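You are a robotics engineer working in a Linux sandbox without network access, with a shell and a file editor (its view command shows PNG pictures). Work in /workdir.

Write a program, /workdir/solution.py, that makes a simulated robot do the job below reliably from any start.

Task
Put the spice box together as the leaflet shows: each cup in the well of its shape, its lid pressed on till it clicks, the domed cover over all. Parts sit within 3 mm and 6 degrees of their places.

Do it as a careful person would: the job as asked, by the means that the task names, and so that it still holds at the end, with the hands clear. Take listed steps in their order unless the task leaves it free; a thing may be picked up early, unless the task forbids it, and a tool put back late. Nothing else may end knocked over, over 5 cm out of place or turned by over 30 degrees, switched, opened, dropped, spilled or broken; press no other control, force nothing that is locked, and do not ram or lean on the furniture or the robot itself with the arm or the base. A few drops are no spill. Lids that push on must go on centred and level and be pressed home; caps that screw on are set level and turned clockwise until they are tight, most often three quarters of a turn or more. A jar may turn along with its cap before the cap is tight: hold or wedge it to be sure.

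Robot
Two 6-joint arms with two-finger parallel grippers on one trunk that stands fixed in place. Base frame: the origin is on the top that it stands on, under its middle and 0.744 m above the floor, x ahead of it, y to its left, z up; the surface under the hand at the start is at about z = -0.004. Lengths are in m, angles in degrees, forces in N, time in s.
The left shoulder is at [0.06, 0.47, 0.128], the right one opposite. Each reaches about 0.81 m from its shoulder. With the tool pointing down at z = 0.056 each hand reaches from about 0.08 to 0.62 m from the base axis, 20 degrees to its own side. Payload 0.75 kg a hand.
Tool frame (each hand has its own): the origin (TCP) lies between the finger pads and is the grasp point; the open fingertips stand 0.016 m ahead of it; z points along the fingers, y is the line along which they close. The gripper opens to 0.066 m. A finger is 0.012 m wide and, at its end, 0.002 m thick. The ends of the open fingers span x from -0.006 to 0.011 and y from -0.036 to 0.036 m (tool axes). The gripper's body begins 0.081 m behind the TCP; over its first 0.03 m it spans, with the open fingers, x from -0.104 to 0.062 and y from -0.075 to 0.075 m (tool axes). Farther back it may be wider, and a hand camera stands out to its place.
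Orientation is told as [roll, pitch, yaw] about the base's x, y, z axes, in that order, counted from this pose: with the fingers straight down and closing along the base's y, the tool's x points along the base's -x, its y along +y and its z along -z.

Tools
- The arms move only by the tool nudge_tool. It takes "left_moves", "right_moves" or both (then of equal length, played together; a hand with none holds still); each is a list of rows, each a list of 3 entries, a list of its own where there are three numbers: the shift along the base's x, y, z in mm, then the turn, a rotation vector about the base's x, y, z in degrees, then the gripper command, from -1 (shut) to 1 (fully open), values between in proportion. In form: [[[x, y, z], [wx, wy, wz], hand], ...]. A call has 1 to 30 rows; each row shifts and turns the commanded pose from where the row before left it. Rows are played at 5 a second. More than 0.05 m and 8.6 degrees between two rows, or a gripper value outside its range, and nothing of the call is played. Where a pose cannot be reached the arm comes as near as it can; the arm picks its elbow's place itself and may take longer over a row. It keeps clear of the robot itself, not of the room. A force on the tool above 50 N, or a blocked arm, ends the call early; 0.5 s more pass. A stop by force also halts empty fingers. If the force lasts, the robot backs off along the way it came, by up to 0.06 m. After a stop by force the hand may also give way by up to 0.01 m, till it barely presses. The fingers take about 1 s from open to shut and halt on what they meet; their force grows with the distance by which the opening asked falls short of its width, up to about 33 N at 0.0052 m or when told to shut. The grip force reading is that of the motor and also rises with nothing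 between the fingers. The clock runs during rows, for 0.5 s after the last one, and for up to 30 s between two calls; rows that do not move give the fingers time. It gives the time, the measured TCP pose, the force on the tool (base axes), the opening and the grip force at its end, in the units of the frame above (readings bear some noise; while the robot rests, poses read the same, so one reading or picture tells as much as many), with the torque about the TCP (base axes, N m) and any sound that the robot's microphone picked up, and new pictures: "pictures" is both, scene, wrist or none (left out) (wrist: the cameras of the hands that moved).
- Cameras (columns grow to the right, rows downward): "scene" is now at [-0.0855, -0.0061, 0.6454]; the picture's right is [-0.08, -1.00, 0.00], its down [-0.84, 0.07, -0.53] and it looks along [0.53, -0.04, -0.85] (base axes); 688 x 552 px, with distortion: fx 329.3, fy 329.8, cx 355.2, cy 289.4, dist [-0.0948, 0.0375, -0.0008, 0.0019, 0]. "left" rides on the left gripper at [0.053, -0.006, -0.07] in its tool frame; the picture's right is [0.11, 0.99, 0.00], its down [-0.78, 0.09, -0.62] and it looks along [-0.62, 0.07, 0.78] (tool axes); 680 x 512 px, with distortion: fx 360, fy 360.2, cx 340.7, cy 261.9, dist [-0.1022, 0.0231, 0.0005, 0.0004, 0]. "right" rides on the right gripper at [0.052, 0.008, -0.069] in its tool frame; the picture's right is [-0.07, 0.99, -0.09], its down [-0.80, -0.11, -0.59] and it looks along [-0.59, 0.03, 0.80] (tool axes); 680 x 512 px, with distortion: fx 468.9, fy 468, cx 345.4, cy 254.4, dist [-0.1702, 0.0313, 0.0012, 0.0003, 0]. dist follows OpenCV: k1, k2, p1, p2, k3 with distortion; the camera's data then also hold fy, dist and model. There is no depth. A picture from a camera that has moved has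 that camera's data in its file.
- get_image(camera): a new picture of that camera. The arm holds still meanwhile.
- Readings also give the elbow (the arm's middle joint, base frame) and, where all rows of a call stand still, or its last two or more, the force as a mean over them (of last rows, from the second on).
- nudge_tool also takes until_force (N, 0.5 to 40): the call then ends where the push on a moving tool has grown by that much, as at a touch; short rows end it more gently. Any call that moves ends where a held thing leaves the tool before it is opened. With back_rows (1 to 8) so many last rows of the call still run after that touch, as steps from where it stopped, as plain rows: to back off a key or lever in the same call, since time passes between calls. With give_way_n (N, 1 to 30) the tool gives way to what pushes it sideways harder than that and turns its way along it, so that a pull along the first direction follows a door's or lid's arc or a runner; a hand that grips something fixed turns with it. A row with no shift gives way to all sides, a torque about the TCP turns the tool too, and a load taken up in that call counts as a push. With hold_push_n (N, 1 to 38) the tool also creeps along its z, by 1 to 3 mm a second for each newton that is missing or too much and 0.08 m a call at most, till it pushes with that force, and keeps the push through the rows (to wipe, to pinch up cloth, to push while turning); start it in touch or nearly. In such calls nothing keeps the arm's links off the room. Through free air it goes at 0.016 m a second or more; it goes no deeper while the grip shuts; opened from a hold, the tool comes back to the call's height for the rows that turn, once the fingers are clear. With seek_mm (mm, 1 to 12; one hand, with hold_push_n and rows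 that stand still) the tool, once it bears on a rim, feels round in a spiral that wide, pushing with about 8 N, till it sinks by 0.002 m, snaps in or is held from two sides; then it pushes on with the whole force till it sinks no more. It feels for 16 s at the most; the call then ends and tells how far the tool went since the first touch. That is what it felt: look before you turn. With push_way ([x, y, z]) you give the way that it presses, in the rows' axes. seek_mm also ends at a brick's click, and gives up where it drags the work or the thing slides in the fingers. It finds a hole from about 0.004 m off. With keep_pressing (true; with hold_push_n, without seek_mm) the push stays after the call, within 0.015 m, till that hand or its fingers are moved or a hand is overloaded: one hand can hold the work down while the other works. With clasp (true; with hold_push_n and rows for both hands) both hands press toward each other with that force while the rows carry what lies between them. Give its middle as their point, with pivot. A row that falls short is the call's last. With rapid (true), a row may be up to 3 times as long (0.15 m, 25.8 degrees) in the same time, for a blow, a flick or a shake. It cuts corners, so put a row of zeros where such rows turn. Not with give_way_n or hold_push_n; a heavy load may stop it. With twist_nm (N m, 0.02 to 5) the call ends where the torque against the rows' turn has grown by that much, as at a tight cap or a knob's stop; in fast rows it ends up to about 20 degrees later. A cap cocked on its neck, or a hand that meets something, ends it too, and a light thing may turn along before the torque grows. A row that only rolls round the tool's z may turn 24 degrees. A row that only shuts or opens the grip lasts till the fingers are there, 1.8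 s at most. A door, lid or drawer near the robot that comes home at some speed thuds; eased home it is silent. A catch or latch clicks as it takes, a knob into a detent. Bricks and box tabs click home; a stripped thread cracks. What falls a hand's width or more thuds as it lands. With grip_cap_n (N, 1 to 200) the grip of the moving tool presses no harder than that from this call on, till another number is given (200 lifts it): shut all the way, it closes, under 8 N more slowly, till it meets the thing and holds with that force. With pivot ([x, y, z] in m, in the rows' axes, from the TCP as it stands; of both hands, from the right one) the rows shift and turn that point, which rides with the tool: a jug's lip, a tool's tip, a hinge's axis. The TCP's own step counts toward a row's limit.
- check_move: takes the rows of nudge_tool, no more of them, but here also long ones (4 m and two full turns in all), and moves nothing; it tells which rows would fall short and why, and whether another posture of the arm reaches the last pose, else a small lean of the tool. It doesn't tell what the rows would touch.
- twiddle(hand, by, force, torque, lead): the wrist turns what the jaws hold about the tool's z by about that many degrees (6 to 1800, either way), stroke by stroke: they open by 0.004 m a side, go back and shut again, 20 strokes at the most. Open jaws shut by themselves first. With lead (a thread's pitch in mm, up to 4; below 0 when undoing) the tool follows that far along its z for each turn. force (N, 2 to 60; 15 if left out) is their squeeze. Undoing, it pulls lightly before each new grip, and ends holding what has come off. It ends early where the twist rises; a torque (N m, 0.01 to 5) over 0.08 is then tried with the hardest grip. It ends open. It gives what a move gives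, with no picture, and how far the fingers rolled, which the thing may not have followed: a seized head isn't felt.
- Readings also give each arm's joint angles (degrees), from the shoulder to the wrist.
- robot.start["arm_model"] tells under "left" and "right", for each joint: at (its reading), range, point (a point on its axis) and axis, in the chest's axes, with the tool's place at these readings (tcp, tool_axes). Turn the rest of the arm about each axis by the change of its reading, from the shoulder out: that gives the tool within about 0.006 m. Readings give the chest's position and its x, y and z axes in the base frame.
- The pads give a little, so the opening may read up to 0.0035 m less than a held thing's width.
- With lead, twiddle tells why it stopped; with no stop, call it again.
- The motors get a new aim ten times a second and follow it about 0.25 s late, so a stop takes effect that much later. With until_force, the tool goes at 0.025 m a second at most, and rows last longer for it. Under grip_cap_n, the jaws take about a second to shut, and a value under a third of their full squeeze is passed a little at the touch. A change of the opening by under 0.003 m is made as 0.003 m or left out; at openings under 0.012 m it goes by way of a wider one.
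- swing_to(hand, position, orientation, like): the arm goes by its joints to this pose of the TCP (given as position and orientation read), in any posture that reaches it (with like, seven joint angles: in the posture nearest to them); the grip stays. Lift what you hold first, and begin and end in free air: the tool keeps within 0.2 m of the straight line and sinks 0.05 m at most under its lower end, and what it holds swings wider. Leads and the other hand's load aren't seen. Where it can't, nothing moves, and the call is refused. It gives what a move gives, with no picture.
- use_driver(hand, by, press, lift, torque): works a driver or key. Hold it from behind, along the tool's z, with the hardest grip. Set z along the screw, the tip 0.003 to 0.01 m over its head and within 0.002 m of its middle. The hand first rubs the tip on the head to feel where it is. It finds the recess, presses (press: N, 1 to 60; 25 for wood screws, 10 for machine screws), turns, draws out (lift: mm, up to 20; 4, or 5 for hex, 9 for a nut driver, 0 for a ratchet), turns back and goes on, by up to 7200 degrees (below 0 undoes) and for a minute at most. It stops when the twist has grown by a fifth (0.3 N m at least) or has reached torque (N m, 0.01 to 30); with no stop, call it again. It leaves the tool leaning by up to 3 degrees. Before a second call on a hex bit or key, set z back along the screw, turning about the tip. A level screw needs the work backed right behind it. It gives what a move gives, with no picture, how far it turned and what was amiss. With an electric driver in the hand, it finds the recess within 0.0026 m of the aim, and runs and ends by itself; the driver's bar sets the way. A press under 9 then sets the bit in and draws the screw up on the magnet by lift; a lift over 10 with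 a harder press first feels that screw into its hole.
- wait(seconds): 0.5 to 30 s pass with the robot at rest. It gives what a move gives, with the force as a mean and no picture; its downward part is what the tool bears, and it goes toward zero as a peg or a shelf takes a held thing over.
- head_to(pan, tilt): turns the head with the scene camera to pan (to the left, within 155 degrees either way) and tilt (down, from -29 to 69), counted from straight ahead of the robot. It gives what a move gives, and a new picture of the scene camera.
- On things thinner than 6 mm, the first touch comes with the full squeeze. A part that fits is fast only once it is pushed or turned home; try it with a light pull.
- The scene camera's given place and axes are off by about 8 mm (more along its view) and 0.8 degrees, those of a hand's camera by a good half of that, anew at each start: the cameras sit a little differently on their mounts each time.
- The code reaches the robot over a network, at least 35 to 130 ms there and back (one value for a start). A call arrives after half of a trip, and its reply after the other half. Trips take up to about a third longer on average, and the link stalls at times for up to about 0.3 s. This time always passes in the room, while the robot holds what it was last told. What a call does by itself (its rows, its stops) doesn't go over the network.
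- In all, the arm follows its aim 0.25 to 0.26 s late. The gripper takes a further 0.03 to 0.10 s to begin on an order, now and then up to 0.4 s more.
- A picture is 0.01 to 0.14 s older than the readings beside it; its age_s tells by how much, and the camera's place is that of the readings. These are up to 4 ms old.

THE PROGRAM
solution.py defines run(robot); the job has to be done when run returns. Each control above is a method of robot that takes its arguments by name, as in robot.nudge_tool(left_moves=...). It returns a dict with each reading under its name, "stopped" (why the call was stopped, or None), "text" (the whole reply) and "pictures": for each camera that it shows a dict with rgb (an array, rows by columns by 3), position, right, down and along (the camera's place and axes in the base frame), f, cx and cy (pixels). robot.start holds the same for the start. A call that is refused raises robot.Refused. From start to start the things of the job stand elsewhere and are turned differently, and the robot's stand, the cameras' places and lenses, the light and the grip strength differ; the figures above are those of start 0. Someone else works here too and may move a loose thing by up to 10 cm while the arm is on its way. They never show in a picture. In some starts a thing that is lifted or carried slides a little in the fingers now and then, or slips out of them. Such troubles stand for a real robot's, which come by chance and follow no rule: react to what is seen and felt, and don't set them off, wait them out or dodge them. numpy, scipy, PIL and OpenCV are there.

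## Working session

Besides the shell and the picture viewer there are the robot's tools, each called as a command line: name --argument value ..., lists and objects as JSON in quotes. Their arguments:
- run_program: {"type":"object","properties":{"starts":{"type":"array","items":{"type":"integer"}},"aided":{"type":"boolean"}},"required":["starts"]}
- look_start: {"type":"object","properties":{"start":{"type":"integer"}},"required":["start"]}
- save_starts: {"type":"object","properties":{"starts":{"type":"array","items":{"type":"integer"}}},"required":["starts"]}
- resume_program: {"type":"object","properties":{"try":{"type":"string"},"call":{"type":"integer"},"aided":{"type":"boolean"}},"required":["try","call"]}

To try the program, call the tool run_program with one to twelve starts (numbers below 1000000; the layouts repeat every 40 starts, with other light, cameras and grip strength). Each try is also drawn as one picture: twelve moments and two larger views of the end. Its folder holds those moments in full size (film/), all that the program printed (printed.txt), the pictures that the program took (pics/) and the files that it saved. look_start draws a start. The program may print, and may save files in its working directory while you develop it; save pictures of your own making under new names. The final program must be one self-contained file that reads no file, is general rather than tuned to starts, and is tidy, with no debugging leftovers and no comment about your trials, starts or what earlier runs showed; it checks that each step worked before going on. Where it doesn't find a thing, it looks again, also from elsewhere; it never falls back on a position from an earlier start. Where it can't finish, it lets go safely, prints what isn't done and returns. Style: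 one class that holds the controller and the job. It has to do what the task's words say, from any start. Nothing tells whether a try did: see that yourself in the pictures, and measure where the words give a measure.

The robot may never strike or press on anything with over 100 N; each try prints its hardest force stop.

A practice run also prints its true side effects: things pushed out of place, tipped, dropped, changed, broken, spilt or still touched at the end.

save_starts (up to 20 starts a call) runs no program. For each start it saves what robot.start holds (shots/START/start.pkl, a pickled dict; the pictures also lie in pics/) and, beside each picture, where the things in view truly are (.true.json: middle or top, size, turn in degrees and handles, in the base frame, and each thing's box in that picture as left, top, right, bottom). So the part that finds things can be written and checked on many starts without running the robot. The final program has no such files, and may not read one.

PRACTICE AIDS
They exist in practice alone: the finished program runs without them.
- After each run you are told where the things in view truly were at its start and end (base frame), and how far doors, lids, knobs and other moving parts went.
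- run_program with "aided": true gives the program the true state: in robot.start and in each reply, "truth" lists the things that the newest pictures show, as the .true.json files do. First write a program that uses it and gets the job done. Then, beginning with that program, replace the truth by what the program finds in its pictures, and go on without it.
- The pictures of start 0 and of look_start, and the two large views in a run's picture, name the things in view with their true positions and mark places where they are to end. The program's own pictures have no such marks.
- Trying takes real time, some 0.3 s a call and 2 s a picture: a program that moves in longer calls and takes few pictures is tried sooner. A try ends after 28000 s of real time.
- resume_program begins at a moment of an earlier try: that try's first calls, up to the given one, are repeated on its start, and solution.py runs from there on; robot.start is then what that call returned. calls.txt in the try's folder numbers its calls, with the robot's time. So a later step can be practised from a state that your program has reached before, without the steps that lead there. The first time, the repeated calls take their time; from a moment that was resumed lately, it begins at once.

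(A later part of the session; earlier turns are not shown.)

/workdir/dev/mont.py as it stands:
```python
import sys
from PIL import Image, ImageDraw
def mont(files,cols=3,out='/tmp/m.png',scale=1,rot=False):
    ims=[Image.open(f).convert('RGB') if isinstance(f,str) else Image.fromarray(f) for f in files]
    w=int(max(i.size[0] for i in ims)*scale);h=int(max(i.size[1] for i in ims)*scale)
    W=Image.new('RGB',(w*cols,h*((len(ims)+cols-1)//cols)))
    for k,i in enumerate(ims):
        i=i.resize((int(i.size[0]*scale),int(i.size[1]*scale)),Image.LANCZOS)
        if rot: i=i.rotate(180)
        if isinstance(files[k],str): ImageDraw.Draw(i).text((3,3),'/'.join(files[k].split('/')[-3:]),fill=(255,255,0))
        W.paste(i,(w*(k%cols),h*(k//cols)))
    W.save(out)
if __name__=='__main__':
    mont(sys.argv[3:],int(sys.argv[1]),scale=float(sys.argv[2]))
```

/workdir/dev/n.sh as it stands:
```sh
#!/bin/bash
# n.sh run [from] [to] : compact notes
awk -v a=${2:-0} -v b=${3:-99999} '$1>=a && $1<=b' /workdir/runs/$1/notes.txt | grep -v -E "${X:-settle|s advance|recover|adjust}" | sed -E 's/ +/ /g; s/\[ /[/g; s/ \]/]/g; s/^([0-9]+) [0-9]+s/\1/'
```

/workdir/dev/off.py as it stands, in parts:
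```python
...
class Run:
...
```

```bash
cd /workdir/dev; python3 sum.py 023
```

```text
== 023_start13 347 494s real 511 Fmax 42 checks 0 short 0 circles 1 relays 5
  seat [0.8 0.3 1.2] [1.1 -1. 0.7]
  snap [] minq {'held': 0.84, 'track base': 0.84}
   246 331s !! advance the left hand does not get where it should
   260 353s !! advance the left hand does not get where it should
   274 376s !! advance the left hand does not get where it should
   288 398s !! advance the left hand does not get where it should
   302 421s !! advance the left hand does not get where it should
   316 444s !! advance the left hand does not get where it should
   330 465s !! advance the left hand does not get where it should
   344 486s !! advance the left hand does not get where it should
== 023_start51 607 800s real 861 Fmax 42 checks 0 short 0 circles 3 relays 1
  seat [0.6 0.6 0.6] [0.3 0.2 1.] [0.6 0.7 1.2] [0.8 -0.2 0.7] [0.3 -0.4 1.] [0.7 -0.4 0.4] [0.2 0.2 1.9] [0.2 -0.8 0.9] [1. -0.5 0.3]
  snap ['17', '17', '17', '29'] minq {'held': 0.7, 'track base': 0.75}
     516 684s held 3 q0.92/85 [-0. 0.1 -3.5] [-0.3 -0.5 -0.4] pinch [3.5 0.1 12.9] w11.7
   552 728s !! advance stopped in row 5 (right hand): the held thing left the tool; the commanded pose is now the measured 
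== 023_start52 572 762s real 823 Fmax 44 checks 0 short 0 circles 3 relays 0
  seat [0.3 0.6 0.5] [0.4 0.5 0.6] [0.7 1.1 2.3] [0.2 0.3 0.7] [0.1 0.1 0.5] [0.5 -0.8 0.4] [1. -1.1 3.7] [1.4 0.5 1.8] [1. -1.4 0.5]
  snap ['29', '24', '29', '24'] minq {'held': 0.77, 'track base': 0.76}
     115 166s held 3 q0.85/119 [-0.6 -0. -3.7] [-0.8 0.1 0.4] pinch [4.5 -0.1 13.] w33.1
   179 244s !! advance stopped in row 5 (left hand): the held thing left the tool; the commanded pose is now the measured o
     470 616s held 3 q0.89/85 [-0.4 1.4 1.2] [1.2 1.6 -5.] pinch [4.1 0.6 8.4] w11.9
== 023_start53 566 779s real 836 Fmax 48 checks 0 short 0 circles 0 relays 0
  seat [0.8 0.3 0.5] [0.4 -0.1 0.6] [0.2 0.2 0.6] [0.1 0.2 0.1] [0.2 0.1 0.6] [0.7 -0.4 0.7] [0.1 -0. 1.2] [0.7 -0.8 0.6] [1.2 0. 0.3]
  snap ['6.0', '10', '10', '10'] minq {'held': 0.78, 'track base': 0.82}
     245 330s held 3 q0.97/130 [-0.7 -0.3 -0.4] [0.2 0.4 5.5] pinch [5.7 -0.8 12.3] w42.2
== 023_start54 645 864s real 902 Fmax 46 checks 0 short 0 circles 1 relays 3
  seat [0.5 -0.6 1.4] [0.9 0.6 1.7] [1. 0.7 0.2] [0.2 0.4 1.2] [0.4 1.1 0.1] [0.4 0. 1.4] [0.2 0.4 2.4] [0.5 0.4 0.2] [1.8 -0.1 0.7]
  snap ['10', '17', '10', '10'] minq {'held': 0.78, 'track base': 0.83}
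== 023_start56 560 708s real 815 Fmax 39 checks 0 short 0 circles 0 relays 0
  seat [0.9 -0.9 0.6] [0.2 1.3 0.6] [0.5 -0.4 2.1] [0.3 0.5 1.4] [0.4 0.1 1.2] [0.3 -0.3 0.3] [0.3 -0.7 0.8] [0.8 -0.7 1.2] [1.9 0.9 1.]
  snap ['24', '24', '24', '17'] minq {'held': 0.76, 'track base': 0.75}
     272 351s held 3 q0.83/101 [0.8 -3.2 0.4] [-7.9 -1.6 0.7] pinch [3.1 -0.2 8.] w31.3
== 023_start57 605 824s real 912 Fmax 43 checks 0 short 0 circles 4 relays 2
  seat [0.8 0.6 1.2] [0.4 1.1 0.6] [0.6 0. 0.5] [0.2 -0.1 0.7] [0.1 0.3 0.8] [0.3 0.3 0.3] [0.4 -0.3 1.] [0.6 0.4 1.1] [2.4 0.2 1.4]
  snap ['24', '24', '29', '24'] minq {'held': 0.78, 'track base': 0.85}
== 023_start58 551 714s real 778 Fmax 45 checks 0 short 0 circles 3 relays 0
  seat [0.7 0.3 1.1] [0.1 0.3 0.4] [0.5 1. 1.4] [0.9 0.5 0.6] [0.5 0.4 2.] [0.5 0.8 0.3] [1.4 -0.2 2.5] [0.1 -0.1 0.3] [1.3 -0.8 0.7]
  snap ['24', '29', '24', '17'] minq {'held': 0.79, 'track base': 0.76}
== 023_start59 561 736s real 792 Fmax 38 checks 0 short 0 circles 2 relays 0
  seat [0.7 0.2 0.6] [0.6 -0.5 0.2] [0.3 -0. 0.6] [0.9 0.3 0.7] [0.5 0.1 0.3] [0.4 0.2 0.1] [0.2 0.9 2.9] [0.2 -0.2 0.9] [0.4 0.4 0.2]
  snap ['29', '29', '24', '24'] minq {'held': 0.75, 'track base': 0.76}
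   363 486s !! advance the square lid is not where it was
== 023_start80 673 873s real 998 Fmax 45 checks 0 short 0 circles 4 relays 0
  seat [0.3 0.3 1.] [0.8 1.6 4.9] [0.7 1.6 5.1] [0.9 1.5 4.9] [0.6 0.3 3.8] [0.5 0.7 1.4] [0.7 0.1 1.5] [0.2 0.3 0.4] [2.3 -0.2 0.1] [0.2 0.1 0.5] [0.8 -1. 1.6] [0.8 0.4 0.2]
  snap ['24', '29', '10', '24'] minq {'held': 0.77, 'track base': 0.1}
   223 289s !! advance the round cup is not quite home
   250 323s !! advance the round cup is not quite home
   281 361s !! advance the round cup is not quite home
   302 388s !! advance the base is not where it was
     441 570s held 3 q0.88/134 [-2.4 2.9 -4.1] [3.5 3.6 -1.1] pinch [2.8 0.4 14.9] w35.1
   441 570s !! advance the hexagonal cup has tilted in the fingers
```

```bash
cd /workdir; wc -l src/*; cat src/3_move.py
```

```text
  296 src/1_head.py
   52 src/2_init.py
  115 src/3_move.py
  126 src/4_plan.py
  207 src/5_see.py
  270 src/6_find.py
   88 src/7_choose.py
  260 src/8_job.py
 1414 total
    # ---- Moving

    @staticmethod
    def steps(arm, commands):
        """The tool's shift and turn from each joint command to the next."""
        tools = [forward(SHOULDERS[arm.side], command) for command in (arm.command, *commands)]
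        return [((b - a)[:3, 3], turn_of(b @ inv(a))) for a, b in zip(tools, tools[1:])]

    def play(self, arm, commands):
        """Send a list of joint commands as rows of shifts and turns, and listen for a click."""
        rows, origins = [], []
        for origin, (shift, turn) in zip((arm.command, *commands), self.steps(arm, commands)):
            count = 1 + int(max(norm(shift) / 48, norm(turn) / 8.3))
            rows += [[(shift / count).tolist(), (turn / count).tolist(), arm.grip]] * count
            origins += [origin] * count
        for first in range(0, len(rows), 30):
            self.reading = self.robot.nudge_tool(**{arm.side + "_moves": rows[first:first + 30]})
            self.clicked |= bool(re.search("heard:.*(snap|click)", self.reading["text"]))
            short = re.search(r"out of reach.*?row (\d+)", self.reading["text"])
            if self.reading["stopped"]:
                arm.command, arm.force = self.joints(arm) - arm.offsets, np.zeros(3)
                raise Trouble(self.reading["stopped"])
            if short:
                arm.command = origins[first + int(short[1]) - 1]
                self.synchronise(arm)
                raise Trouble(f"the {arm.side} arm is at its limit")
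        arm.command = commands[-1]

    def follow(self, arm, path, forces=None):
        """Go through true joint angles, leading the soft joints by their sag and friction.

        forces: for each of them, the force in N with which the fingers are to press.
        """
        last = self.joints(arm)
        lead = np.clip(arm.command + arm.offsets - last - sag(last) - arm.bias, -FRICTION, FRICTION)
        load, commands = np.array([0, 0, COVER_WEIGHT * (arm.held is self.cover)]), []
        for joints, force in zip(path, forces or [load] * len(path)):
            moving = abs(joints - last) > .06
            lead = np.where(moving, np.sign(joints - last) * FRICTION, lead)
            last = np.where(moving, joints, last)
            *frames, tool = link_frames(arm.shoulder, joints)
            torques = [np.cross(frame[:3, axis], apply(tool, PINCH) - frame[:3, 3]) @ force / 1000
                       for frame, axis in zip(frames, (2, 1, 1, 2, 1, 2))]
            extra = sag(joints) + arm.bias + lead + SOFTNESS * torques
            commands.append(joints - arm.offsets + extra)
            arm.force = force
        self.play(arm, commands + commands[-1:])

    def line(self, arm, start, goal, step):
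        """Joint angles along a straight line of the tool."""
        length = max(norm(goal[:3, 3] - start[:3, 3]), 3 * norm(turn_of(goal @ inv(start))))
        shares = np.linspace(0, 1, 2 + int(length / step))[1:]
        return [inverse(arm.shoulder, between(start, goal, share), 12.) for share in shares]

    def slide(self, arm, goal, step=8.):
        self.follow(arm, self.line(arm, self.tool(arm), goal, step))

    def settle(self, arm, goal, sideways=.7, upward=2., tries=4):
        """Go straight to a pose in free air and correct until the readings are close to it."""
        for _ in range(tries):
            self.slide(arm, goal, 5.)
            miss = apply(self.tool(arm), PINCH) - apply(goal, PINCH)
            if norm(miss[:2]) < sideways and abs(miss[2]) < upward:
                return
            arm.bias += .4 * np.clip(inverse(arm.shoulder, goal) - self.joints(arm), -.5, .5)
        if norm(miss) > 7:
            raise Trouble(f"the {arm.side} hand does not get where it should")

    def set_grip(self, arm, opening):
        arm.grip = float(np.clip((opening - 33) / 33, -1, 1))
        self.play(arm, [arm.command] * 3)

    def travel(self, arm, goal):
        """Go to a tool pose round the things in the way, with the other arm parked."""
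        self.withdraw(but=arm)
        arm.bias = np.zeros(6)
        self.follow(arm, self.route(arm, goal))
        self.check_scene()

    def lift_hands(self):
        """Raise both hands over all that stands on the table, and away from the arms' feet."""
        for arm in self.arms:
            tool = self.tool(arm)
            rise = self.table + (170 if arm.held is self.cover else 140) - tool[2, 3]
            outward = (tool[:3, 3] - arm.shoulder) * (1, 1, 0)
            goal = pose(unit(outward) * 25 * (norm(outward) < 200)) @ raised(tool, rise)
            if rise > 5:
                self.follow(arm, np.minimum(self.line(arm, tool, goal, 12.), JOINT_MAX))

    def withdraw(self, but=None):
        """Park the arms."""
        for arm in self.arms:
            if arm is not but and abs(self.joints(arm) - PARKED).max() > 8:
                arm.bias = np.zeros(6)
                self.follow(arm, self.route(arm, forward(arm.shoulder, PARKED)))
                self.synchronise(arm)

    def synchronise(self, arm):
        """Make the robot's commanded pose equal to the one tracked here."""
        tool = forward(SHOULDERS[arm.side], arm.command)
        turn = tool @ DOWN
        angles = np.degrees([math.atan2(turn[2, 1], turn[2, 2]), -math.asin(turn[2, 0])])
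        self.reading = self.robot.swing_to(
            hand=arm.side, position=(tool[:3, 3] / 1000).tolist(),
            orientation=[*angles.tolist(), yaw_of(turn)],
            like=list(self.reading[arm.side + "_joint angles"]))

    def fold_arms(self):
        """Draw both hands straight back toward their shoulders and out of the scene's view."""
        for arm in sorted(self.arms, key=lambda arm: -self.joints(arm)[2]):
            start = self.joints(arm)
            drawn_in = np.r_[start[0], PARKED[1:5], start[5]]
            self.follow(arm, self.sweep(arm, [start, drawn_in, PARKED]))
            self.synchronise(arm)
```

```bash
cd /workdir; cat src/8_job.py
```

```text
    # ---- Handling a part

    def take(self, arm, part, grasp):
        width = self.width_of(part, grasp)
        self.travel(arm, hovering(part, part.pose @ grasp))
        self.set_grip(arm, width + GAPE)
        self.track(self.picture(arm), part, 12)
        self.settle(arm, part.pose @ grasp @ pose((0, 0, -25)), 2., 4.)
        self.track(self.picture(arm), part, 6)
        self.settle(arm, part.pose @ grasp, 1., 1.2)
        self.set_grip(arm, 0)
        if not -5 < self.opening(arm) - width < 3:
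            part.pose = None
            raise Trouble(f"the fingers missed the {part.name}")
        arm.held, arm.in_hand = part, inv(self.tool(arm)) @ part.pose
        self.track_held(self.picture(arm))
        self.slide(arm, raised(self.tool(arm), 25))

    def bring_over(self, arm, goal, height, sideways, upward):
        self.settle(arm, raised(goal, height) @ inv(arm.in_hand), sideways, upward)

    def height_over(self, arm, goal):
        return (self.tool(arm) @ arm.in_hand)[2, 3] - goal[2, 3]

    def press(self, arm, goal, height, push, radius=0., sideways=(0, 0)):
        """Lower a part to a height over a goal and press it down, circling by a radius."""
        tool, force = raised(goal, height) @ inv(arm.in_hand), np.array([*sideways, -push])
        path = self.line(arm, self.tool(arm), tool, 1.5)
        shifts = [(0, 0, 0)] * 2 + (list(ring(radius, 0)[::6]) if radius else []) + [(0, 0, 0)]
        forces = [arm.force] * len(path) + [(arm.force + force) / 2] + [force] * (len(shifts) - 1)
        path += [inverse(arm.shoulder, pose(shift) @ tool) for shift in shifts]
        self.follow(arm, path, forces)

    def feel_in(self, arm, goal):
        """Circle under a light push until the held part sinks into the opening below it."""
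        inside = level = HANDLING[arm.held.kind].entry * self.scale - 1.5
        for radius in (0, 1.4, 2.4, 3.4):
            self.press(arm, goal, level, 6., radius)
            if self.clicked or self.height_over(arm, goal) < inside:
                return
            inside = max(inside, self.height_over(arm, goal) - 1)

    def ease_off(self, arm):
        self.follow(arm, [self.joints(arm)] * 2, [arm.force / 2, np.zeros(3)])

    def press_home(self, arm, seat):
        """Press harder in small steps, steering against drift, until nothing gives any more."""
        push, steer = 8, np.zeros(2)
        for _ in range(20):
            height = self.height_over(arm, seat)
            self.press(arm, seat, height - 1.5, push, sideways=steer)
            drift = (self.tool(arm) @ arm.in_hand - seat)[:2, 3]
            steer = -unit(drift) * np.clip(2.5 * (norm(drift) - .6), 0, push / 4)
            stalled = self.height_over(arm, seat) > height - .5
            if push < 47 and self.reading[arm.side + "_contact_force"][2] < 37:
                push += 4 if stalled else 2
            elif stalled:
                break
        self.ease_off(arm)

    def press_cup(self, arm, cup):
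        """Press a cup that stands in its well home, with the fingertips wedged in its mouth."""
        def tool_in(frame):
            mouth = (frame @ pose((0, 0, HEIGHTS["cup"] * self.scale)))[:3, 3]
            return pose(mouth, turn_of(self.tool(arm))) @ pose(-PINCH)

        self.look_over(arm, cup)
        seat = self.seat_of(cup)
        arm.in_hand = inv(tool_in(seat)) @ seat
        self.set_grip(arm, self.width_of(cup, inv(arm.in_hand)) - 14)
        self.settle(arm, raised(tool_in(cup.pose), 11), 1., 2.)
        self.slide(arm, raised(tool_in(cup.pose), 2), 3.)
        with contextlib.suppress(Trouble):
            self.press_home(arm, seat)
        self.set_grip(arm, self.opening(arm) - 5)
        self.rise(arm, cup)
        cup.presses += 1
        cup.on_base = inv(self.base.pose) @ pose(seat[:3, 3], (0, 0, yaw_of(cup.pose)))

    def rise(self, arm, part):
        """Draw the empty fingers off a part, to where their camera shows it."""
        self.slide(arm, raised(self.tool(arm), 25), 5.)
        self.slide(arm, raised(self.tool(arm), HANDLING[part.kind].hover - 25) @ pose((10, 0, 0)))
        self.set_grip(arm, OPEN)

    def let_go(self, arm):
        part = arm.held
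        self.set_grip(arm, self.opening(arm) + GAPE)
        arm.held = None
        self.rise(arm, part)

    def set_down(self, arm, goal):
        part = arm.held
        self.travel(arm, raised(goal, 30) @ inv(arm.in_hand))
        self.track_held(self.picture(arm))
        self.bring_over(arm, goal, 6, 3., 3.)
        self.press(arm, goal, 0, 3.)
        self.ease_off(arm)
        part.pose = goal
        self.let_go(arm)
        self.track(self.picture(arm), part, 12)

    def put_in(self, arm, turn):
        """Bring the held part over its seat, work it in and let go if it has gone in."""
        part = arm.held
        _, hover, entry, pushes = HANDLING[part.kind]
        entry, planned = entry * self.scale, arm.in_hand
        self.travel(arm, raised(self.seat_of(part) @ turn, hover) @ inv(arm.in_hand))
        for height in (hover - 5 if part is self.cover else 21, entry + 4):
            view = self.picture(arm)
            self.track_held(view)
            if tilt_of(inv(planned) @ arm.in_hand) > 5:
                raise Trouble(f"the {part.name} has tilted in the fingers")
            if part is not self.cover:
                self.track(view, self.base, 3)
            if part.kind == "lid":
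                self.track_seated(view, self.cups[part.shape])
            goal = self.seat_of(part) @ turn
            self.bring_over(arm, goal, height, 1.2, 3.)
        self.bring_over(arm, goal, entry + 4, .8, 2.)
        self.clicked = False
        with contextlib.suppress(Trouble):  # a stop ends the pressing; what came of it is checked
            self.feel_in(arm, goal)
            for push in pushes:
                if not self.clicked:
                    self.press(arm, goal, self.height_over(arm, goal) - 2, push)
            self.ease_off(arm)
        if part.kind == "lid":
            part.pose, part.seated = goal, self.clicked
            if not self.clicked:
                raise Trouble(f"the {part.name} does not click")
        else:
            self.track_held(self.picture(arm))
            aside, height, turned_by = self.seat_error(part)
            if aside > 6 or height > (2.5 if part is self.cover else entry - 1) or turned_by > 9:
                raise Trouble(f"the {part.name} does not go in")
        part.on_base = inv(self.base.pose) @ part.pose
        self.let_go(arm)
        if part.kind != "cup":
            self.check_seated(arm, part)

    def seat_error(self, part):
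        """How far a part is beside its seat, above or well below it, and turned or tilted."""
        off = inv(self.seat_of(part)) @ part.pose
        yaw = yaw_of(off)
        fitting = yaw if part.repeat == 15 else round(yaw / part.repeat) * part.repeat
        return norm(off[:2, 3]), max(off[2, 3], -3 - off[2, 3]), norm(turn_of(off @ spin(-fitting)))

    def look_over(self, arm, part):
        """Measure a part that was put in; one that has gone astray is to be taken anew."""
        view = self.picture(arm)
        if part is not self.cover:
            self.track(view, self.base, 8)
        fit = self.refit(view, part, part.pose, (2, 2, 2, 3, 3, 4), 8.)
        part.pose, part.on_base = fit.pose, inv(self.base.pose) @ fit.pose
        aside, _, turned_by = self.seat_error(part)
        if not part.seated and (fit.quality < .55 or aside > 6 or turned_by > 11):
            part.on_base = None
            self.set_pose(part, None if fit.quality < .55 else fit.pose)
            raise Trouble(f"the {part.name} has not stayed in its place")
        return view

    def check_seated(self, arm, part):
        """A cup that is not home is to be pressed twice more before it is taken out again."""
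        view = self.look_over(arm, part)
        _, height, turned_by = self.seat_error(part)
        slack = 1. if part.presses == 1 else 1.4
        if not part.seated and (height > 1.8 * slack or turned_by > 3.2 * slack):
            if part.presses % 3 == 0:
                part.on_base, part.pose = None, upright(part.pose)
            raise Trouble(f"the {part.name} is not quite home")
        part.seated = True
        self.track_seated(view, part)

    def recover(self):
        """After trouble: give up what is not held fast, and lift the hands clear."""
        for arm in self.arms:
            part = arm.held
            arm.setbacks.append((self.joints(arm), SETBACK_EFFORT))
            self.base_is_rough |= part is self.cover
            if part and self.opening(arm) < 6:
                part.pose = arm.held = None
            if not arm.held and arm.grip == -1:
                self.set_grip(arm, self.opening(arm) + GAPE)
        self.lift_hands()

    def put_away(self):
        """Set down on the table whatever is still held, and park the arms."""
        for arm in self.arms:
            if arm.held:
                spots = self.free_spots(arm.held)
                table = np.vstack([self.efforts(arm, arm.held, spot, [inv(arm.in_hand)], False)
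                                   for spot in spots])
                row, column = np.unravel_index(table.argmin(), table.shape)
                self.set_down(arm, spots[row] @ spin(TURNS[column]))
        self.withdraw()

    # ---- The job

    def advance(self, part):
        """Bring a part one step on: to its seat, or to where it can be taken anew."""
        self.find(part)
        way = self.plan(part)
        arm, turn = way.arm, inv(self.seat_of(part)) @ way.goal
        if part.on_base is not None:
            self.travel(arm, hovering(part, part.pose @ way.grasp))
            if part.kind == "cup":
                self.press_cup(arm, part)
            self.check_seated(arm, part)
            return
        if not arm.held:
            if part is self.cover and way.final and self.seat_error(part)[0] > 150:
                self.travel(arm, raised(way.goal @ way.grasp, 25))
                self.track(self.picture(arm), self.base, 8)
            self.take(arm, part, way.grasp)
        if way.final:
            self.put_in(arm, turn)
        else:
            self.set_down(arm, way.goal)

    def prepare(self):
        self.fold_arms()
        self.robot.head_to(pan=0, tilt=60)
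        self.find_table()

    def survey(self):
        self.calibrate()
        self.find_table()

    def install(self, part):
        for _ in range(6):
            if part.seated:
                return
            self.advance(part)
        raise Trouble(f"the {part.name} gets no nearer to its place")

    def attempt(self, step, *arguments):
        """Do a step, recovering from trouble and trying again. Returns whether it worked."""
        for _ in range(8):
            try:
                step(*arguments)
                return True
            except (Trouble, self.robot.Refused) as trouble:
                print("Trouble:", trouble)
            with contextlib.suppress(Trouble, self.robot.Refused):
                self.recover()
        return False

    def run(self):
        if self.attempt(self.prepare) and self.attempt(self.survey):
            for part in self.parts[1:]:
                if not self.attempt(self.install, part):
                    break
        self.attempt(self.put_away)
        undone = [part.name for part in self.parts if not part.seated]
        print("Not in place: " + ", ".join(undone) if undone else "The spice box is put together.")


def run(robot):
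    SpiceBoxJob(robot).run()
```

```bash
cd /workdir/dev; X=adjust ./n.sh 023_start13 215 262 | cut -c1-260
```

```text
216 press 8 [1.3 -0.5 14.1] F [11.3 -14.8 4.4]
217 press 12 [-2.2 1.9 14.] F [-0.3 -0.6 3.1]
218 press 16 [-1.2 1.3 6.2] F [-1.4 -0.4 12.6]
219 press 18 [-0.2 0.9 4.9] F [2. -3.3 18.5]
220 press 20 [0.2 0.6 4.6] F [-7. 9.6 16.1]
221 press 24 [0.2 0.4 4.] F [1.4 -1.8 19.4]
222 press 26 [0.1 0.4 3.8] F [3.7 -5. 22.6]
223 press 30 [0.1 0.5 1.3] F [3.8 -4.4 24.3]
224 press 32 [0.1 0.5 1.2] F [10.7 -10.9 30.3]
225 press 36 [0.1 0.5 1.2] F [-8.6 11.9 26.]
226 press 40 [-0. 0.6 1.1] F [4.8 -4.4 33.1]
227 press 44 [0.1 0.5 1.] F [8.2 -9.3 39.7]
233 track base q0.86/261 [-0.1 0.2 0.] [0.4 0.1 0.1] z0.4
233 seat look_over q0.92 [1.1 -1. 0.7]
233 seat check_seated q0.92 [1.1 -1. 0.7]
233 sits round cup q0.86/118 [-0.2 0.3 -0.2] [0.1 0.1 -0.]
233 advance oval cup
238 PLAN oval cup left e8.9 lean24 final [340.8 431.8] [469.3 -14.8] 10.6s
242 track oval cup q0.99/154 [0.5 -0.2 -0.7] [0. -0.1 -0.8] z-0.2
246 !! advance the left hand does not get where it should
246 recover
247 advance oval cup
252 PLAN oval cup left e10.0 lean-0 RELAY [341.3 431.6] [215. -50.] 12.7s
256 track oval cup q0.84/141 [-0.3 -0.2 0.2] [0. -0. 0.4] z-0.0
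260 !! advance the left hand does not get where it should
260 recover
261 advance oval cup
```

```bash
cd /workdir/dev; cat n.sh; cat calls.py; ls /workdir; ls /workdir/tries 2>/dev/null | tail -12
```

```text
#!/bin/bash
# n.sh run [from] [to] : compact notes
awk -v a=${2:-0} -v b=${3:-99999} '$1>=a && $1<=b' /workdir/runs/$1/notes.txt | grep -v -E "${X:-settle|s advance|recover|adjust}" | sed -E 's/ +/ /g; s/\[ /[/g; s/ \]/]/g; s/^([0-9]+) [0-9]+s/\1/'
from off import *
R=Run(sys.argv[1]);t0=0
for n,name,k,o in R.calls:
    if int(sys.argv[2])<=n<=int(sys.argv[3]) and name=='nudge_tool':
        s='left' if 'left_moves' in k else 'right';rows=k[s+'_moves']
        print(n,s[0],len(rows),'sum',np.sum([r[0] for r in rows],0).round(1),'pos',np.array(o[s+'_position'])*1000,o[s+'_orientation'],'F',o[s+'_contact_force'],'w%.1f'%(o[s+'_grip_width']*1000),o['stopped'] or '')
    elif int(sys.argv[2])<=n<=int(sys.argv[3]) and n in R.V:
        T=R.V[n][1]['truth'];print(n,name,{a:((np.array(t['centre'])*1000).round(1),t['yaw']) for a,t in T.items() if t['n']==n and any(w in a for w in sys.argv[4:])})
__pycache__
dev
pics
runs
shots
solution.py
src
start0
```

```bash
cd /workdir/dev; python3 calls.py 023_start13 226 262 | cut -c1-330; grep TEXT /workdir/runs/023_start13/notes.txt | cut -c1-700 | head; cat off.py
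```

```text
226 l 6 sum [-1.4  1.7 -5. ] pos [410.3  46.1  44.1] [2.3, -0.3, -66.2] F [4.8, -4.4, 33.1] w23.5 
227 l 6 sum [-3.7  4.5 -8.9] pos [410.3  46.1  44. ] [2.4, -0.5, -66.2] F [8.2, -9.3, 39.7] w23.5 
228 l 3 sum [ 14.2 -16.2  56.7] pos [410.4  46.2  44.2] [2.4, -0.5, -66.2] F [-4.1, 5.2, -1.4] w23.5 
229 l 3 sum [0. 0. 0.] pos [409.3  47.7  44.4] [2.3, 0.0, -66.2] F [0.0, -0.2, 1.3] w18.6 
230 l 7 sum [ 2.2 -2.4 43.2] pos [410.2  46.7  69.2] [2.3, 0.1, -66.0] F [0.0, -0.1, -5.7] w18.6 
231 l 4 sum [-1.9 14.1 15.9] pos [409.2  55.9  91.7] [2.2, 0.0, -65.8] F [12.2, -16.9, 0.5] w18.6 
232 l 3 sum [0. 0. 0.] pos [409.1  56.6  91.5] [2.3, 0.0, -65.8] F [12.3, -17.9, 0.4] w66.1 
233 get_image {}
234 get_image {}
239 l 19 sum [-87.2 358.4 -28.3] pos [323.  412.7  85.1] [3.2, -25.9, 27.5] F [0.5, -1.1, 4.9] w66.1 
240 get_image {}
241 l 3 sum [0. 0. 0.] pos [323.1 413.2  84.1] [3.4, -25.8, 27.5] F [-0.1, -0.1, 2.7] w57.1 
242 get_image {}
243 l 8 sum [ 15.    9.2 -16.1] pos [338.5 422.3  67.6] [3.7, -25.6, 26.5] F [-0.4, -2.7, 4.2] w57.1 
244 l 4 sum [-0.8  1.1 -1.8] pos [337.5 423.3  65.7] [3.7, -25.6, 26.7] F [1.3, -2.4, 3.2] w57.1 
245 l 4 sum [-1.2  0.7 -2.1] pos [336.2 423.3  64.3] [4.0, -25.3, 26.2] F [1.3, -1.8, 4.8] w57.1 
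246 l 4 sum [-0.6  1.4 -1.6] pos [334.6 425.4  62. ] [4.0, -25.1, 26.8] F [0.9, -1.7, 5.0] w57.1 
247 l 8 sum [ 4.7  1.5 93.6] pos [336.9 430.3 146.3] [6.1, -25.7, 27.2] F [-0.1, -0.3, -6.7] w57.1 
248 get_image {}
253 l 19 sum [  1.7   7.7 -67.6] pos [342.7 434.1  87.8] [1.7, 0.4, -62.5] F [1.8, -1.3, 4.0] w57.1 
254 get_image {}
255 l 3 sum [0. 0. 0.] pos [342.5 433.8  86.7] [1.3, 0.2, -62.7] F [-0.9, -1.8, 2.3] w44.1 
256 get_image {}
257 l 8 sum [  4.5 -11.2 -20.9] pos [347.9 426.6  66.2] [1.6, 0.1, -62.2] F [2.0, 0.7, 4.0] w44.1 
258 l 4 sum [-0.8  0.4 -1.8] pos [345.9 426.1  65.3] [1.4, 0.4, -61.9] F [3.6, 0.8, 2.8] w44.1 
259 l 4 sum [-0.4  3.5 -1.8] pos [345.8 426.   64.5] [1.5, 0.4, -62.1] F [0.8, -2.5, 3.5] w44.1 
260 l 4 sum [-0.8  0.8 -1.8] pos [345.4 428.   62.3] [1.1, 0.7, -62.4] F [0.3, -1.3, 3.2] w44.1 
261 l 8 sum [ 6.7 -0.2 92. ] pos [348.3 429.8 143.8] [1.6, 0.6, -62.2] F [-0.3, 1.4, -5.6] w44.1 
262 get_image {}
153 210s   TEXT ['stopped in row 6 (left hand): the force on the tool passed its limit at 50 N (the readings are from after the stop); the commanded pose is now the measured one']
"""offline helpers"""
import glob,sys,pickle,time
src=''.join(open(f).read() for f in sorted(glob.glob('/workdir/src/[0-8]_*.py')))
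open('/tmp/sol_off.py','w').write(src);exec(compile(src,'/tmp/sol_off.py','exec'))
from mont import mont
np.set_printoptions(suppress=True,linewidth=200,precision=2)
def load(run):
    L=pickle.load(open(f'/workdir/runs/{run}/log.pkl','rb'))
    for l in L:
        for p in l[2]['pictures'].values():
            if 'png' in p: p['rgb']=cv2.imdecode(p.pop('png'),1)
    return L
class Fake:
    def __init__(s,start): s.start=start
    def get_image(s,camera): return s.o
def views(job,L):
    T={}
    for i,l in enumerate(L):
        o=l[2]
        for t in o.get('truth',[]): T[t['name']]=pose([t['centre'][0]*1000,t['centre'][1]*1000,t['foot_top_z'][0]*1000],[0,0,t['yaw']])
        job.reading={**job.reading,**o}
        if l[0].startswith('start'): continue
        for c in o['pictures']:
            job.robot.o=o
            yield i,l[0],job.picture({'left':job.arms[0],'right':job.arms[1],'scene':None}[c]),T
def bead(v,T): return 1.2*v.focal[0]/norm(apply(T,np.array([0,0,27.]))-v.pose[:3,3])
def overlay(job,view,fits,crop=None,zoom=3,rot=False):
    im=np.clip(view.image,0,255).astype(np.uint8)
    E=[]
    for part,frame in fits:
        P,Tn,D=job.model_edges(view,part,frame)
        if len(P)==0: continue
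        u,n=job.project_edges(view,frame,P,Tn);m,f=job.nearest_edges(view,u,n,D,1.,bead(view,frame));E+=[(a,bool(b)) for a,b in zip(u,f&(abs(m)<1.3))]
    U=np.array([e[0] for e in E]) if E else np.array([[0,0],[680,512.]])
    c=(U.min(0)+U.max(0))/2;h=np.ptp(U,axis=0).max()/2*1.15+8;S=crop or 460;z=S/2/h
    im=cv2.warpAffine(im,np.array([[z,0,S/2-z*c[0]],[0,z,S/2-z*c[1]]]),(S,S),flags=cv2.INTER_CUBIC)
    for u,g in E: cv2.circle(im,tuple(np.round(((u-c)*z+S/2)*16).astype(int)),20,(0,255,0) if g else (255,0,255),-1,cv2.LINE_AA,4)
    return im[::-1,::-1].copy() if rot else im
def label(im,t): cv2.putText(im,t,(3,14),0,.45,(0,0,0),3);cv2.putText(im,t,(3,14),0,.45,(255,255,0),1);return im
def setcal(job,s):
    c=pickle.load(open('/workdir/dev/cal2.pkl','rb'))[s]
    for a,(o,m,sh) in zip(job.arms,c[0]): a.offsets,a.mount_error,a.shoulder=o,m,sh
    job.head_error,job.scale,job.table,job.base.pose=c[1:]
def profile(job,items,rr,zz,shape=None,res=.25,zoom=6):
    """items: (view, pose). returns picture of blue share and edge energy over (r,z)"""
    R,Z=np.meshgrid(np.arange(*rr,res),np.arange(zz[1],zz[0],-res));blue=R*0.;en=R*0.;cnt=R*0+1e-6
    for v,T in items:
        im=v.image;w=(im[...,2]-im[...,0])/(im.sum(2)+20);bl=(w>.02).astype(np.float32)
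        gx,gy=cv2.Sobel(im,-1,1,0,scale=.125),cv2.Sobel(im,-1,0,1,scale=.125)
        if shape: o=outline(shape,0);d=outline(shape,0,1.)-o
        else: d=ring(1,0);o=d*0
        for k in range(48):
            P=o[k]+R[...,None]*d[k]+Z[...,None]*[0,0,1];P2=o[k-1]+R[...,None]*d[k-1]+Z[...,None]*[0,0,1]
            u=to_pixels(v,apply(T,P*job.scale));t=unit(to_pixels(v,apply(T,P2*job.scale))-u)
            ok=((u>2)&(u<[678,510])).all(2)
            g=norm(sample(gx,u)*t[...,1:]-sample(gy,u)*t[...,:1],axis=2)
            blue+=ok*sample(bl,u);en+=ok*g/(g+25);cnt+=ok
    out=[]
    for a in (np.sqrt(blue/cnt),en/cnt):
        a=(a-a.min())/np.ptp(a);im=cv2.resize(cv2.applyColorMap((a*255).astype(np.uint8),cv2.COLORMAP_TURBO)[...,::-1],None,fx=zoom,fy=zoom,interpolation=cv2.INTER_NEAREST)
        st=2 if res<.3 else 5
        for r in range(int(np.ceil(rr[0]/st))*st,int(rr[1]),st):
            x=int((r-rr[0])/res*zoom+zoom/2);im[::3,x]=255;cv2.putText(im,str(r),(x+1,10),0,.35,(255,255,255))
        for z in range(int(zz[0]//st)*st+st,int(zz[1]),st):
            y=int((zz[1]-z)/res*zoom+zoom/2);im[y,::3]=255;cv2.putText(im,str(z),(1,y-1),0,.35,(255,255,255))
        out.append(im)
    return out
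def tname(p): return {'base':'spice box base','cover':'domed cover','cup':f'{p.shape} spice cup','lid':f'{p.shape} copper lid'}[p.kind]
class Run:
    def __init__(s,run):
        s.dir=glob.glob(f'/workdir/runs/{run}')[0];V,s.fits,s.calls,s.end=pickle.load(open(s.dir+'/log.pkl','rb'));s.V={v[0]['n']:v for v in V}
        F=sorted([f for f in glob.glob(s.dir+'/pics/*.png') if '/000_' not in f],key=lambda f:int(f.split('/')[-1].split('_')[0]));N=[c[0] for c in s.calls if c[1] in('get_image','head_to')];s.F=dict(zip(N,F[len(F)-len(N):]));assert len(F)>=len(N),(len(F),len(N))
        s.job=SpiceBoxJob(Fake(pickle.load(open('/workdir/shots/0/start.pkl','rb'))));s.P={p.name:p for p in s.job.parts}
    def restore(s,st):
        j=s.job
        for n,(T,se) in st['parts'].items(): s.P[n].pose=T;s.P[n].on_base,s.P[n].seated=se
        for a,b in zip(j.arms,st['arms']): a.offsets,a.mount_error,a.shoulder,h,a.in_hand,a.mount=b;a.held=h and s.P[h]
        j.head_error,j.scale,j.table=st['glob'];j.leaflet,j.table_edges,j.strays,j.grey,j.blue=(*st['extra'],0,0)[:5];s.truth=st['truth']
    def view(s,n):
        d,st,who=s.V[n];s.restore(st);v=SimpleNamespace(**d);c=v.arm or 'scene';v.who=who
        v.arm=v.arm and s.job.arms[v.arm=='right']
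        v.rgb=cv2.imread(s.F[n])[...,::-1]
        v.image=cv2.GaussianBlur(v.rgb.astype(np.float32),(0,0),.7);return v
    def each(s,name=None,who=None):
        for n,pn,guess,spread,reach,T,q,c,w,parts in s.fits:
            if (name is None or name in pn) and (who is None or w in who.split()):
                v=s.view(n)
                for k,(P,se) in parts.items(): s.P[k].pose=P;s.P[k].on_base,s.P[k].seated=se
                yield SimpleNamespace(view=v,part=s.P[pn],guess=guess,spread=spread,reach=reach,pose=T,quality=q,count=c,who=w,n=n)
```

```bash
cd /workdir/dev; python3 calls.py 023_start13 148 162 | cut -c1-230; X=adjust ./n.sh 023_start13 135 216 | cut -c1-160; cat > /tmp/a.py <<'E'
import sys;sys.path.insert(0,'/workdir/dev')
from off import *
R=Run('023_start13')
print([(n,name) for n,name,k,o in R.calls if name=='swing_to'])
for n,name,k,o in R.calls:
    if n==153: print(k); print(o['text'])
E
python3 /tmp/a.py
```

```text
148 l 7 sum [ -2.5  -0.6 -15.7] pos [471.6  46.   42.2] [0.6, -10.1, -96.5] F [1.3, 5.6, 24.1] w17.4 
149 l 6 sum [-1.6  2.9  3.6] pos [471.5  46.   42.1] [1.0, -10.3, -96.4] F [12.8, -5.6, 20.8] w17.4 
150 l 6 sum [ -1.4   2.2 -16.1] pos [471.6  46.   41.7] [0.8, -10.3, -96.3] F [12.8, -4.9, 33.4] w17.4 
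151 l 6 sum [-0.6  2.1 -6.3] pos [471.3  44.9  41.3] [0.7, -10.0, -96.3] F [-14.0, 18.1, 29.4] w17.1 
152 l 6 sum [4.1 9.4 2.8] pos [471.2  44.9  41.2] [0.9, -10.1, -96.4] F [-0.3, 1.8, 27.2] w17.1 
153 l 6 sum [ -3.7   4.9 -20. ] pos [471.4  44.1  40.3] [0.9, -10.0, -96.7] F [1.6, -1.2, 2.2] w16.5 stopped in row 6 (left hand): the force on the tool passed its limit at 50 N (the readings are from after the stop); the commande
154 l 3 sum [0. 0. 0.] pos [471.5  44.   40.6] [0.9, -10.1, -96.7] F [2.6, -2.6, 0.3] w11.0 
155 l 7 sum [ 3.9 -3.9 51.9] pos [474.7  40.9  77.9] [2.1, -11.0, -96.7] F [-1.6, 1.1, -5.6] w11.0 
156 l 4 sum [ 2.3 10.7 26.2] pos [476.5  49.  105.7] [2.6, -11.3, -96.9] F [8.3, -8.8, -2.4] w11.0 
157 l 3 sum [0. 0. 0.] pos [476.9  48.1 109. ] [2.9, -11.9, -97.1] F [8.8, -8.7, -1.2] w65.5 
158 get_image {}
159 get_image {}
136 press_cup left square cup
137 track base q0.94/194 [-0.2 -0. -0.2] [-0. 0. -0.1] z0.1
137 seat look_over q0.92 [0.2 7. 0.2]
140 settle 2 [-0.3 0.7 -1.4] [0. 0.1 0.2]
142 press 8 [-0.5 -0.7 6.9] F [16.5 -14.3 4.7]
143 press 10 [0.5 -0.2 6.2] F [-11.5 11.2 8.6]
144 press 12 [0.6 -0.1 5.9] F [8.7 -8.4 7.3]
145 press 16 [0.1 3. 0.8] F [5.6 -5.8 15.7]
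146 press 18 [0.6 3.1 -0.1] F [2.1 2.4 20.1]
147 press 20 [0.7 2.7 0.] F [2.6 2.5 13.9]
148 press 24 [0.6 2.5 -0.1] F [1.3 5.6 24.1]
149 press 28 [0.8 2.4 -0.2] F [12.8 -5.6 20.8]
150 press 32 [0.7 2.4 -0.6] F [12.8 -4.9 33.4]
151 press 36 [0.3 1.5 -1.] F [-14. 18.1 29.4]
152 press 40 [0.4 1.4 -1.1] F [-0.3 1.8 27.2]
153 TEXT ['stopped in row 6 (left hand): the force on the tool passed its limit at 50 N (the readings are from after the stop); the commanded pose is now the me
158 track base q0.97/202 [0.2 -0. -0.1] [0. -0. 0.1] z0.0
158 seat look_over q0.77 [0.8 0.3 1.2]
158 seat check_seated q0.77 [0.8 0.3 1.2]
158 sits square cup q0.80/115 [0. -0.1 0.1] [-0.1 0. 0.1]
158 advance round cup
163 PLAN round cup left e0.3 lean-0 final [430.9 136.] [410.4 51.] 0.9s
167 track round cup q0.89/155 [-0. -0.1 0.] [-0. -0. -0.] z0.6
171 settle 4 [0.3 -0.8 6.1] [-0.3 -0.2 -0.]
172 track round cup q0.79/134 [0.2 0. -0.2] [-0. -0. 0.] z0.4
176 settle 4 [0.9 0.7 1.1] [0. -0.2 0.1]
178 held 3 q0.84/128 [1. -0. -0.2] [-0.1 -0.4 -0.] pinch [3.7 -0.5 10.1] w37.4
182 held 3 q0.90/139 [0.4 0.4 -0.2] [0. 0.2 -0.] pinch [4. 0. 10.3] w37.4
182 track base q0.85/159 [-0.3 0.1 0.5] [0.1 0. 0.1] z0.5
186 settle 4 [0.7 0.4 2.4] [0.1 -0. -0.2]
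187 held 3 q0.88/133 [-0.3 0.1 -0.] [0.1 0.3 0.] pinch [4.1 -0.1 10.3] w37.4
187 track base q0.84/151 [-0.4 0.1 -0.3] [0.1 -0. -0.] z0.2
190 settle 3 [0.3 -0.3 1.] [-0.2 -0.3 0.1]
193 settle 3 [0.2 -0. -0.1] [-0.1 -0.2 0.]
194 press 6.0 0 [-0.4 0.2 8.1] F [-3.1 2.1 4.6]
195 press 11 [-0.4 0.3 6.7] F [-8.9 11.4 8.1]
197 held 3 q0.86/104 [-0.5 -0.2 0.2] [0.1 0.2 -0.] pinch [4. -0.5 10.1] w37.4
197 seat put_in q0.80 [0.8 7. 0.3]
201 advance round cup
206 PLAN round cup left e0.2 lean-0 final [409. 51.3] [409.7 51.2] 1.0s
208 press_cup left round cup
209 track base q0.88/255 [0. -0.4 0.2] [0.3 0.1 -0.5] z0.4
209 seat look_over q0.87 [0.6 6.3 0.5]
214 settle 4 [0.4 -0.9 5.] [-0. -0.6 -0.2]
216 press 8 [1.3 -0.5 14.1] F [11.3 -14.8 4.4]
[(2, 'swing_to'), (4, 'swing_to'), (37, 'swing_to'), (67, 'swing_to'), (82, 'swing_to'), (347, 'swing_to')]
{'left_moves': [[[-2.048979495789979, 2.7242898169590433, -13.288765941949151], [1.123917920738929, 0.990424610344478, 0.041873973103594746], -0.4137826181277271], [[-0.2809869618222933, -0.4367827522421024, -0.8261931638472788], [-0.14349504993818385, 0.008750993698067465, -0.04121259026967866], -0.4137826181277271], [[-0.6974923934477033, 1.2917142319139145, -2.9491658919319548], [0.34943583811780826, 0.24078574804358435, -0.010744380823790582], -0.4137826181277271], [[-0.7094774988325412, 1.3026975333037214, -2.937175305698929], [0.34927217355476586, 0.240990811090129, -0.011174794053294182], -0.4137826181277271], [[0.0, 0.0, 0.0], [0.0, 0.0, 0.0], -0.4137826181277271], [[0.0, 0.0, 0.0], [0.0, 0.0, 0.0], -0.4137826181277271]]}Traceback (most recent call last):
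  File "/tmp/a.py", line 6, in <module>
    if n==153: print(k); print(o['text'])
                               ~^^^^^^^^
KeyError: 'text'
```

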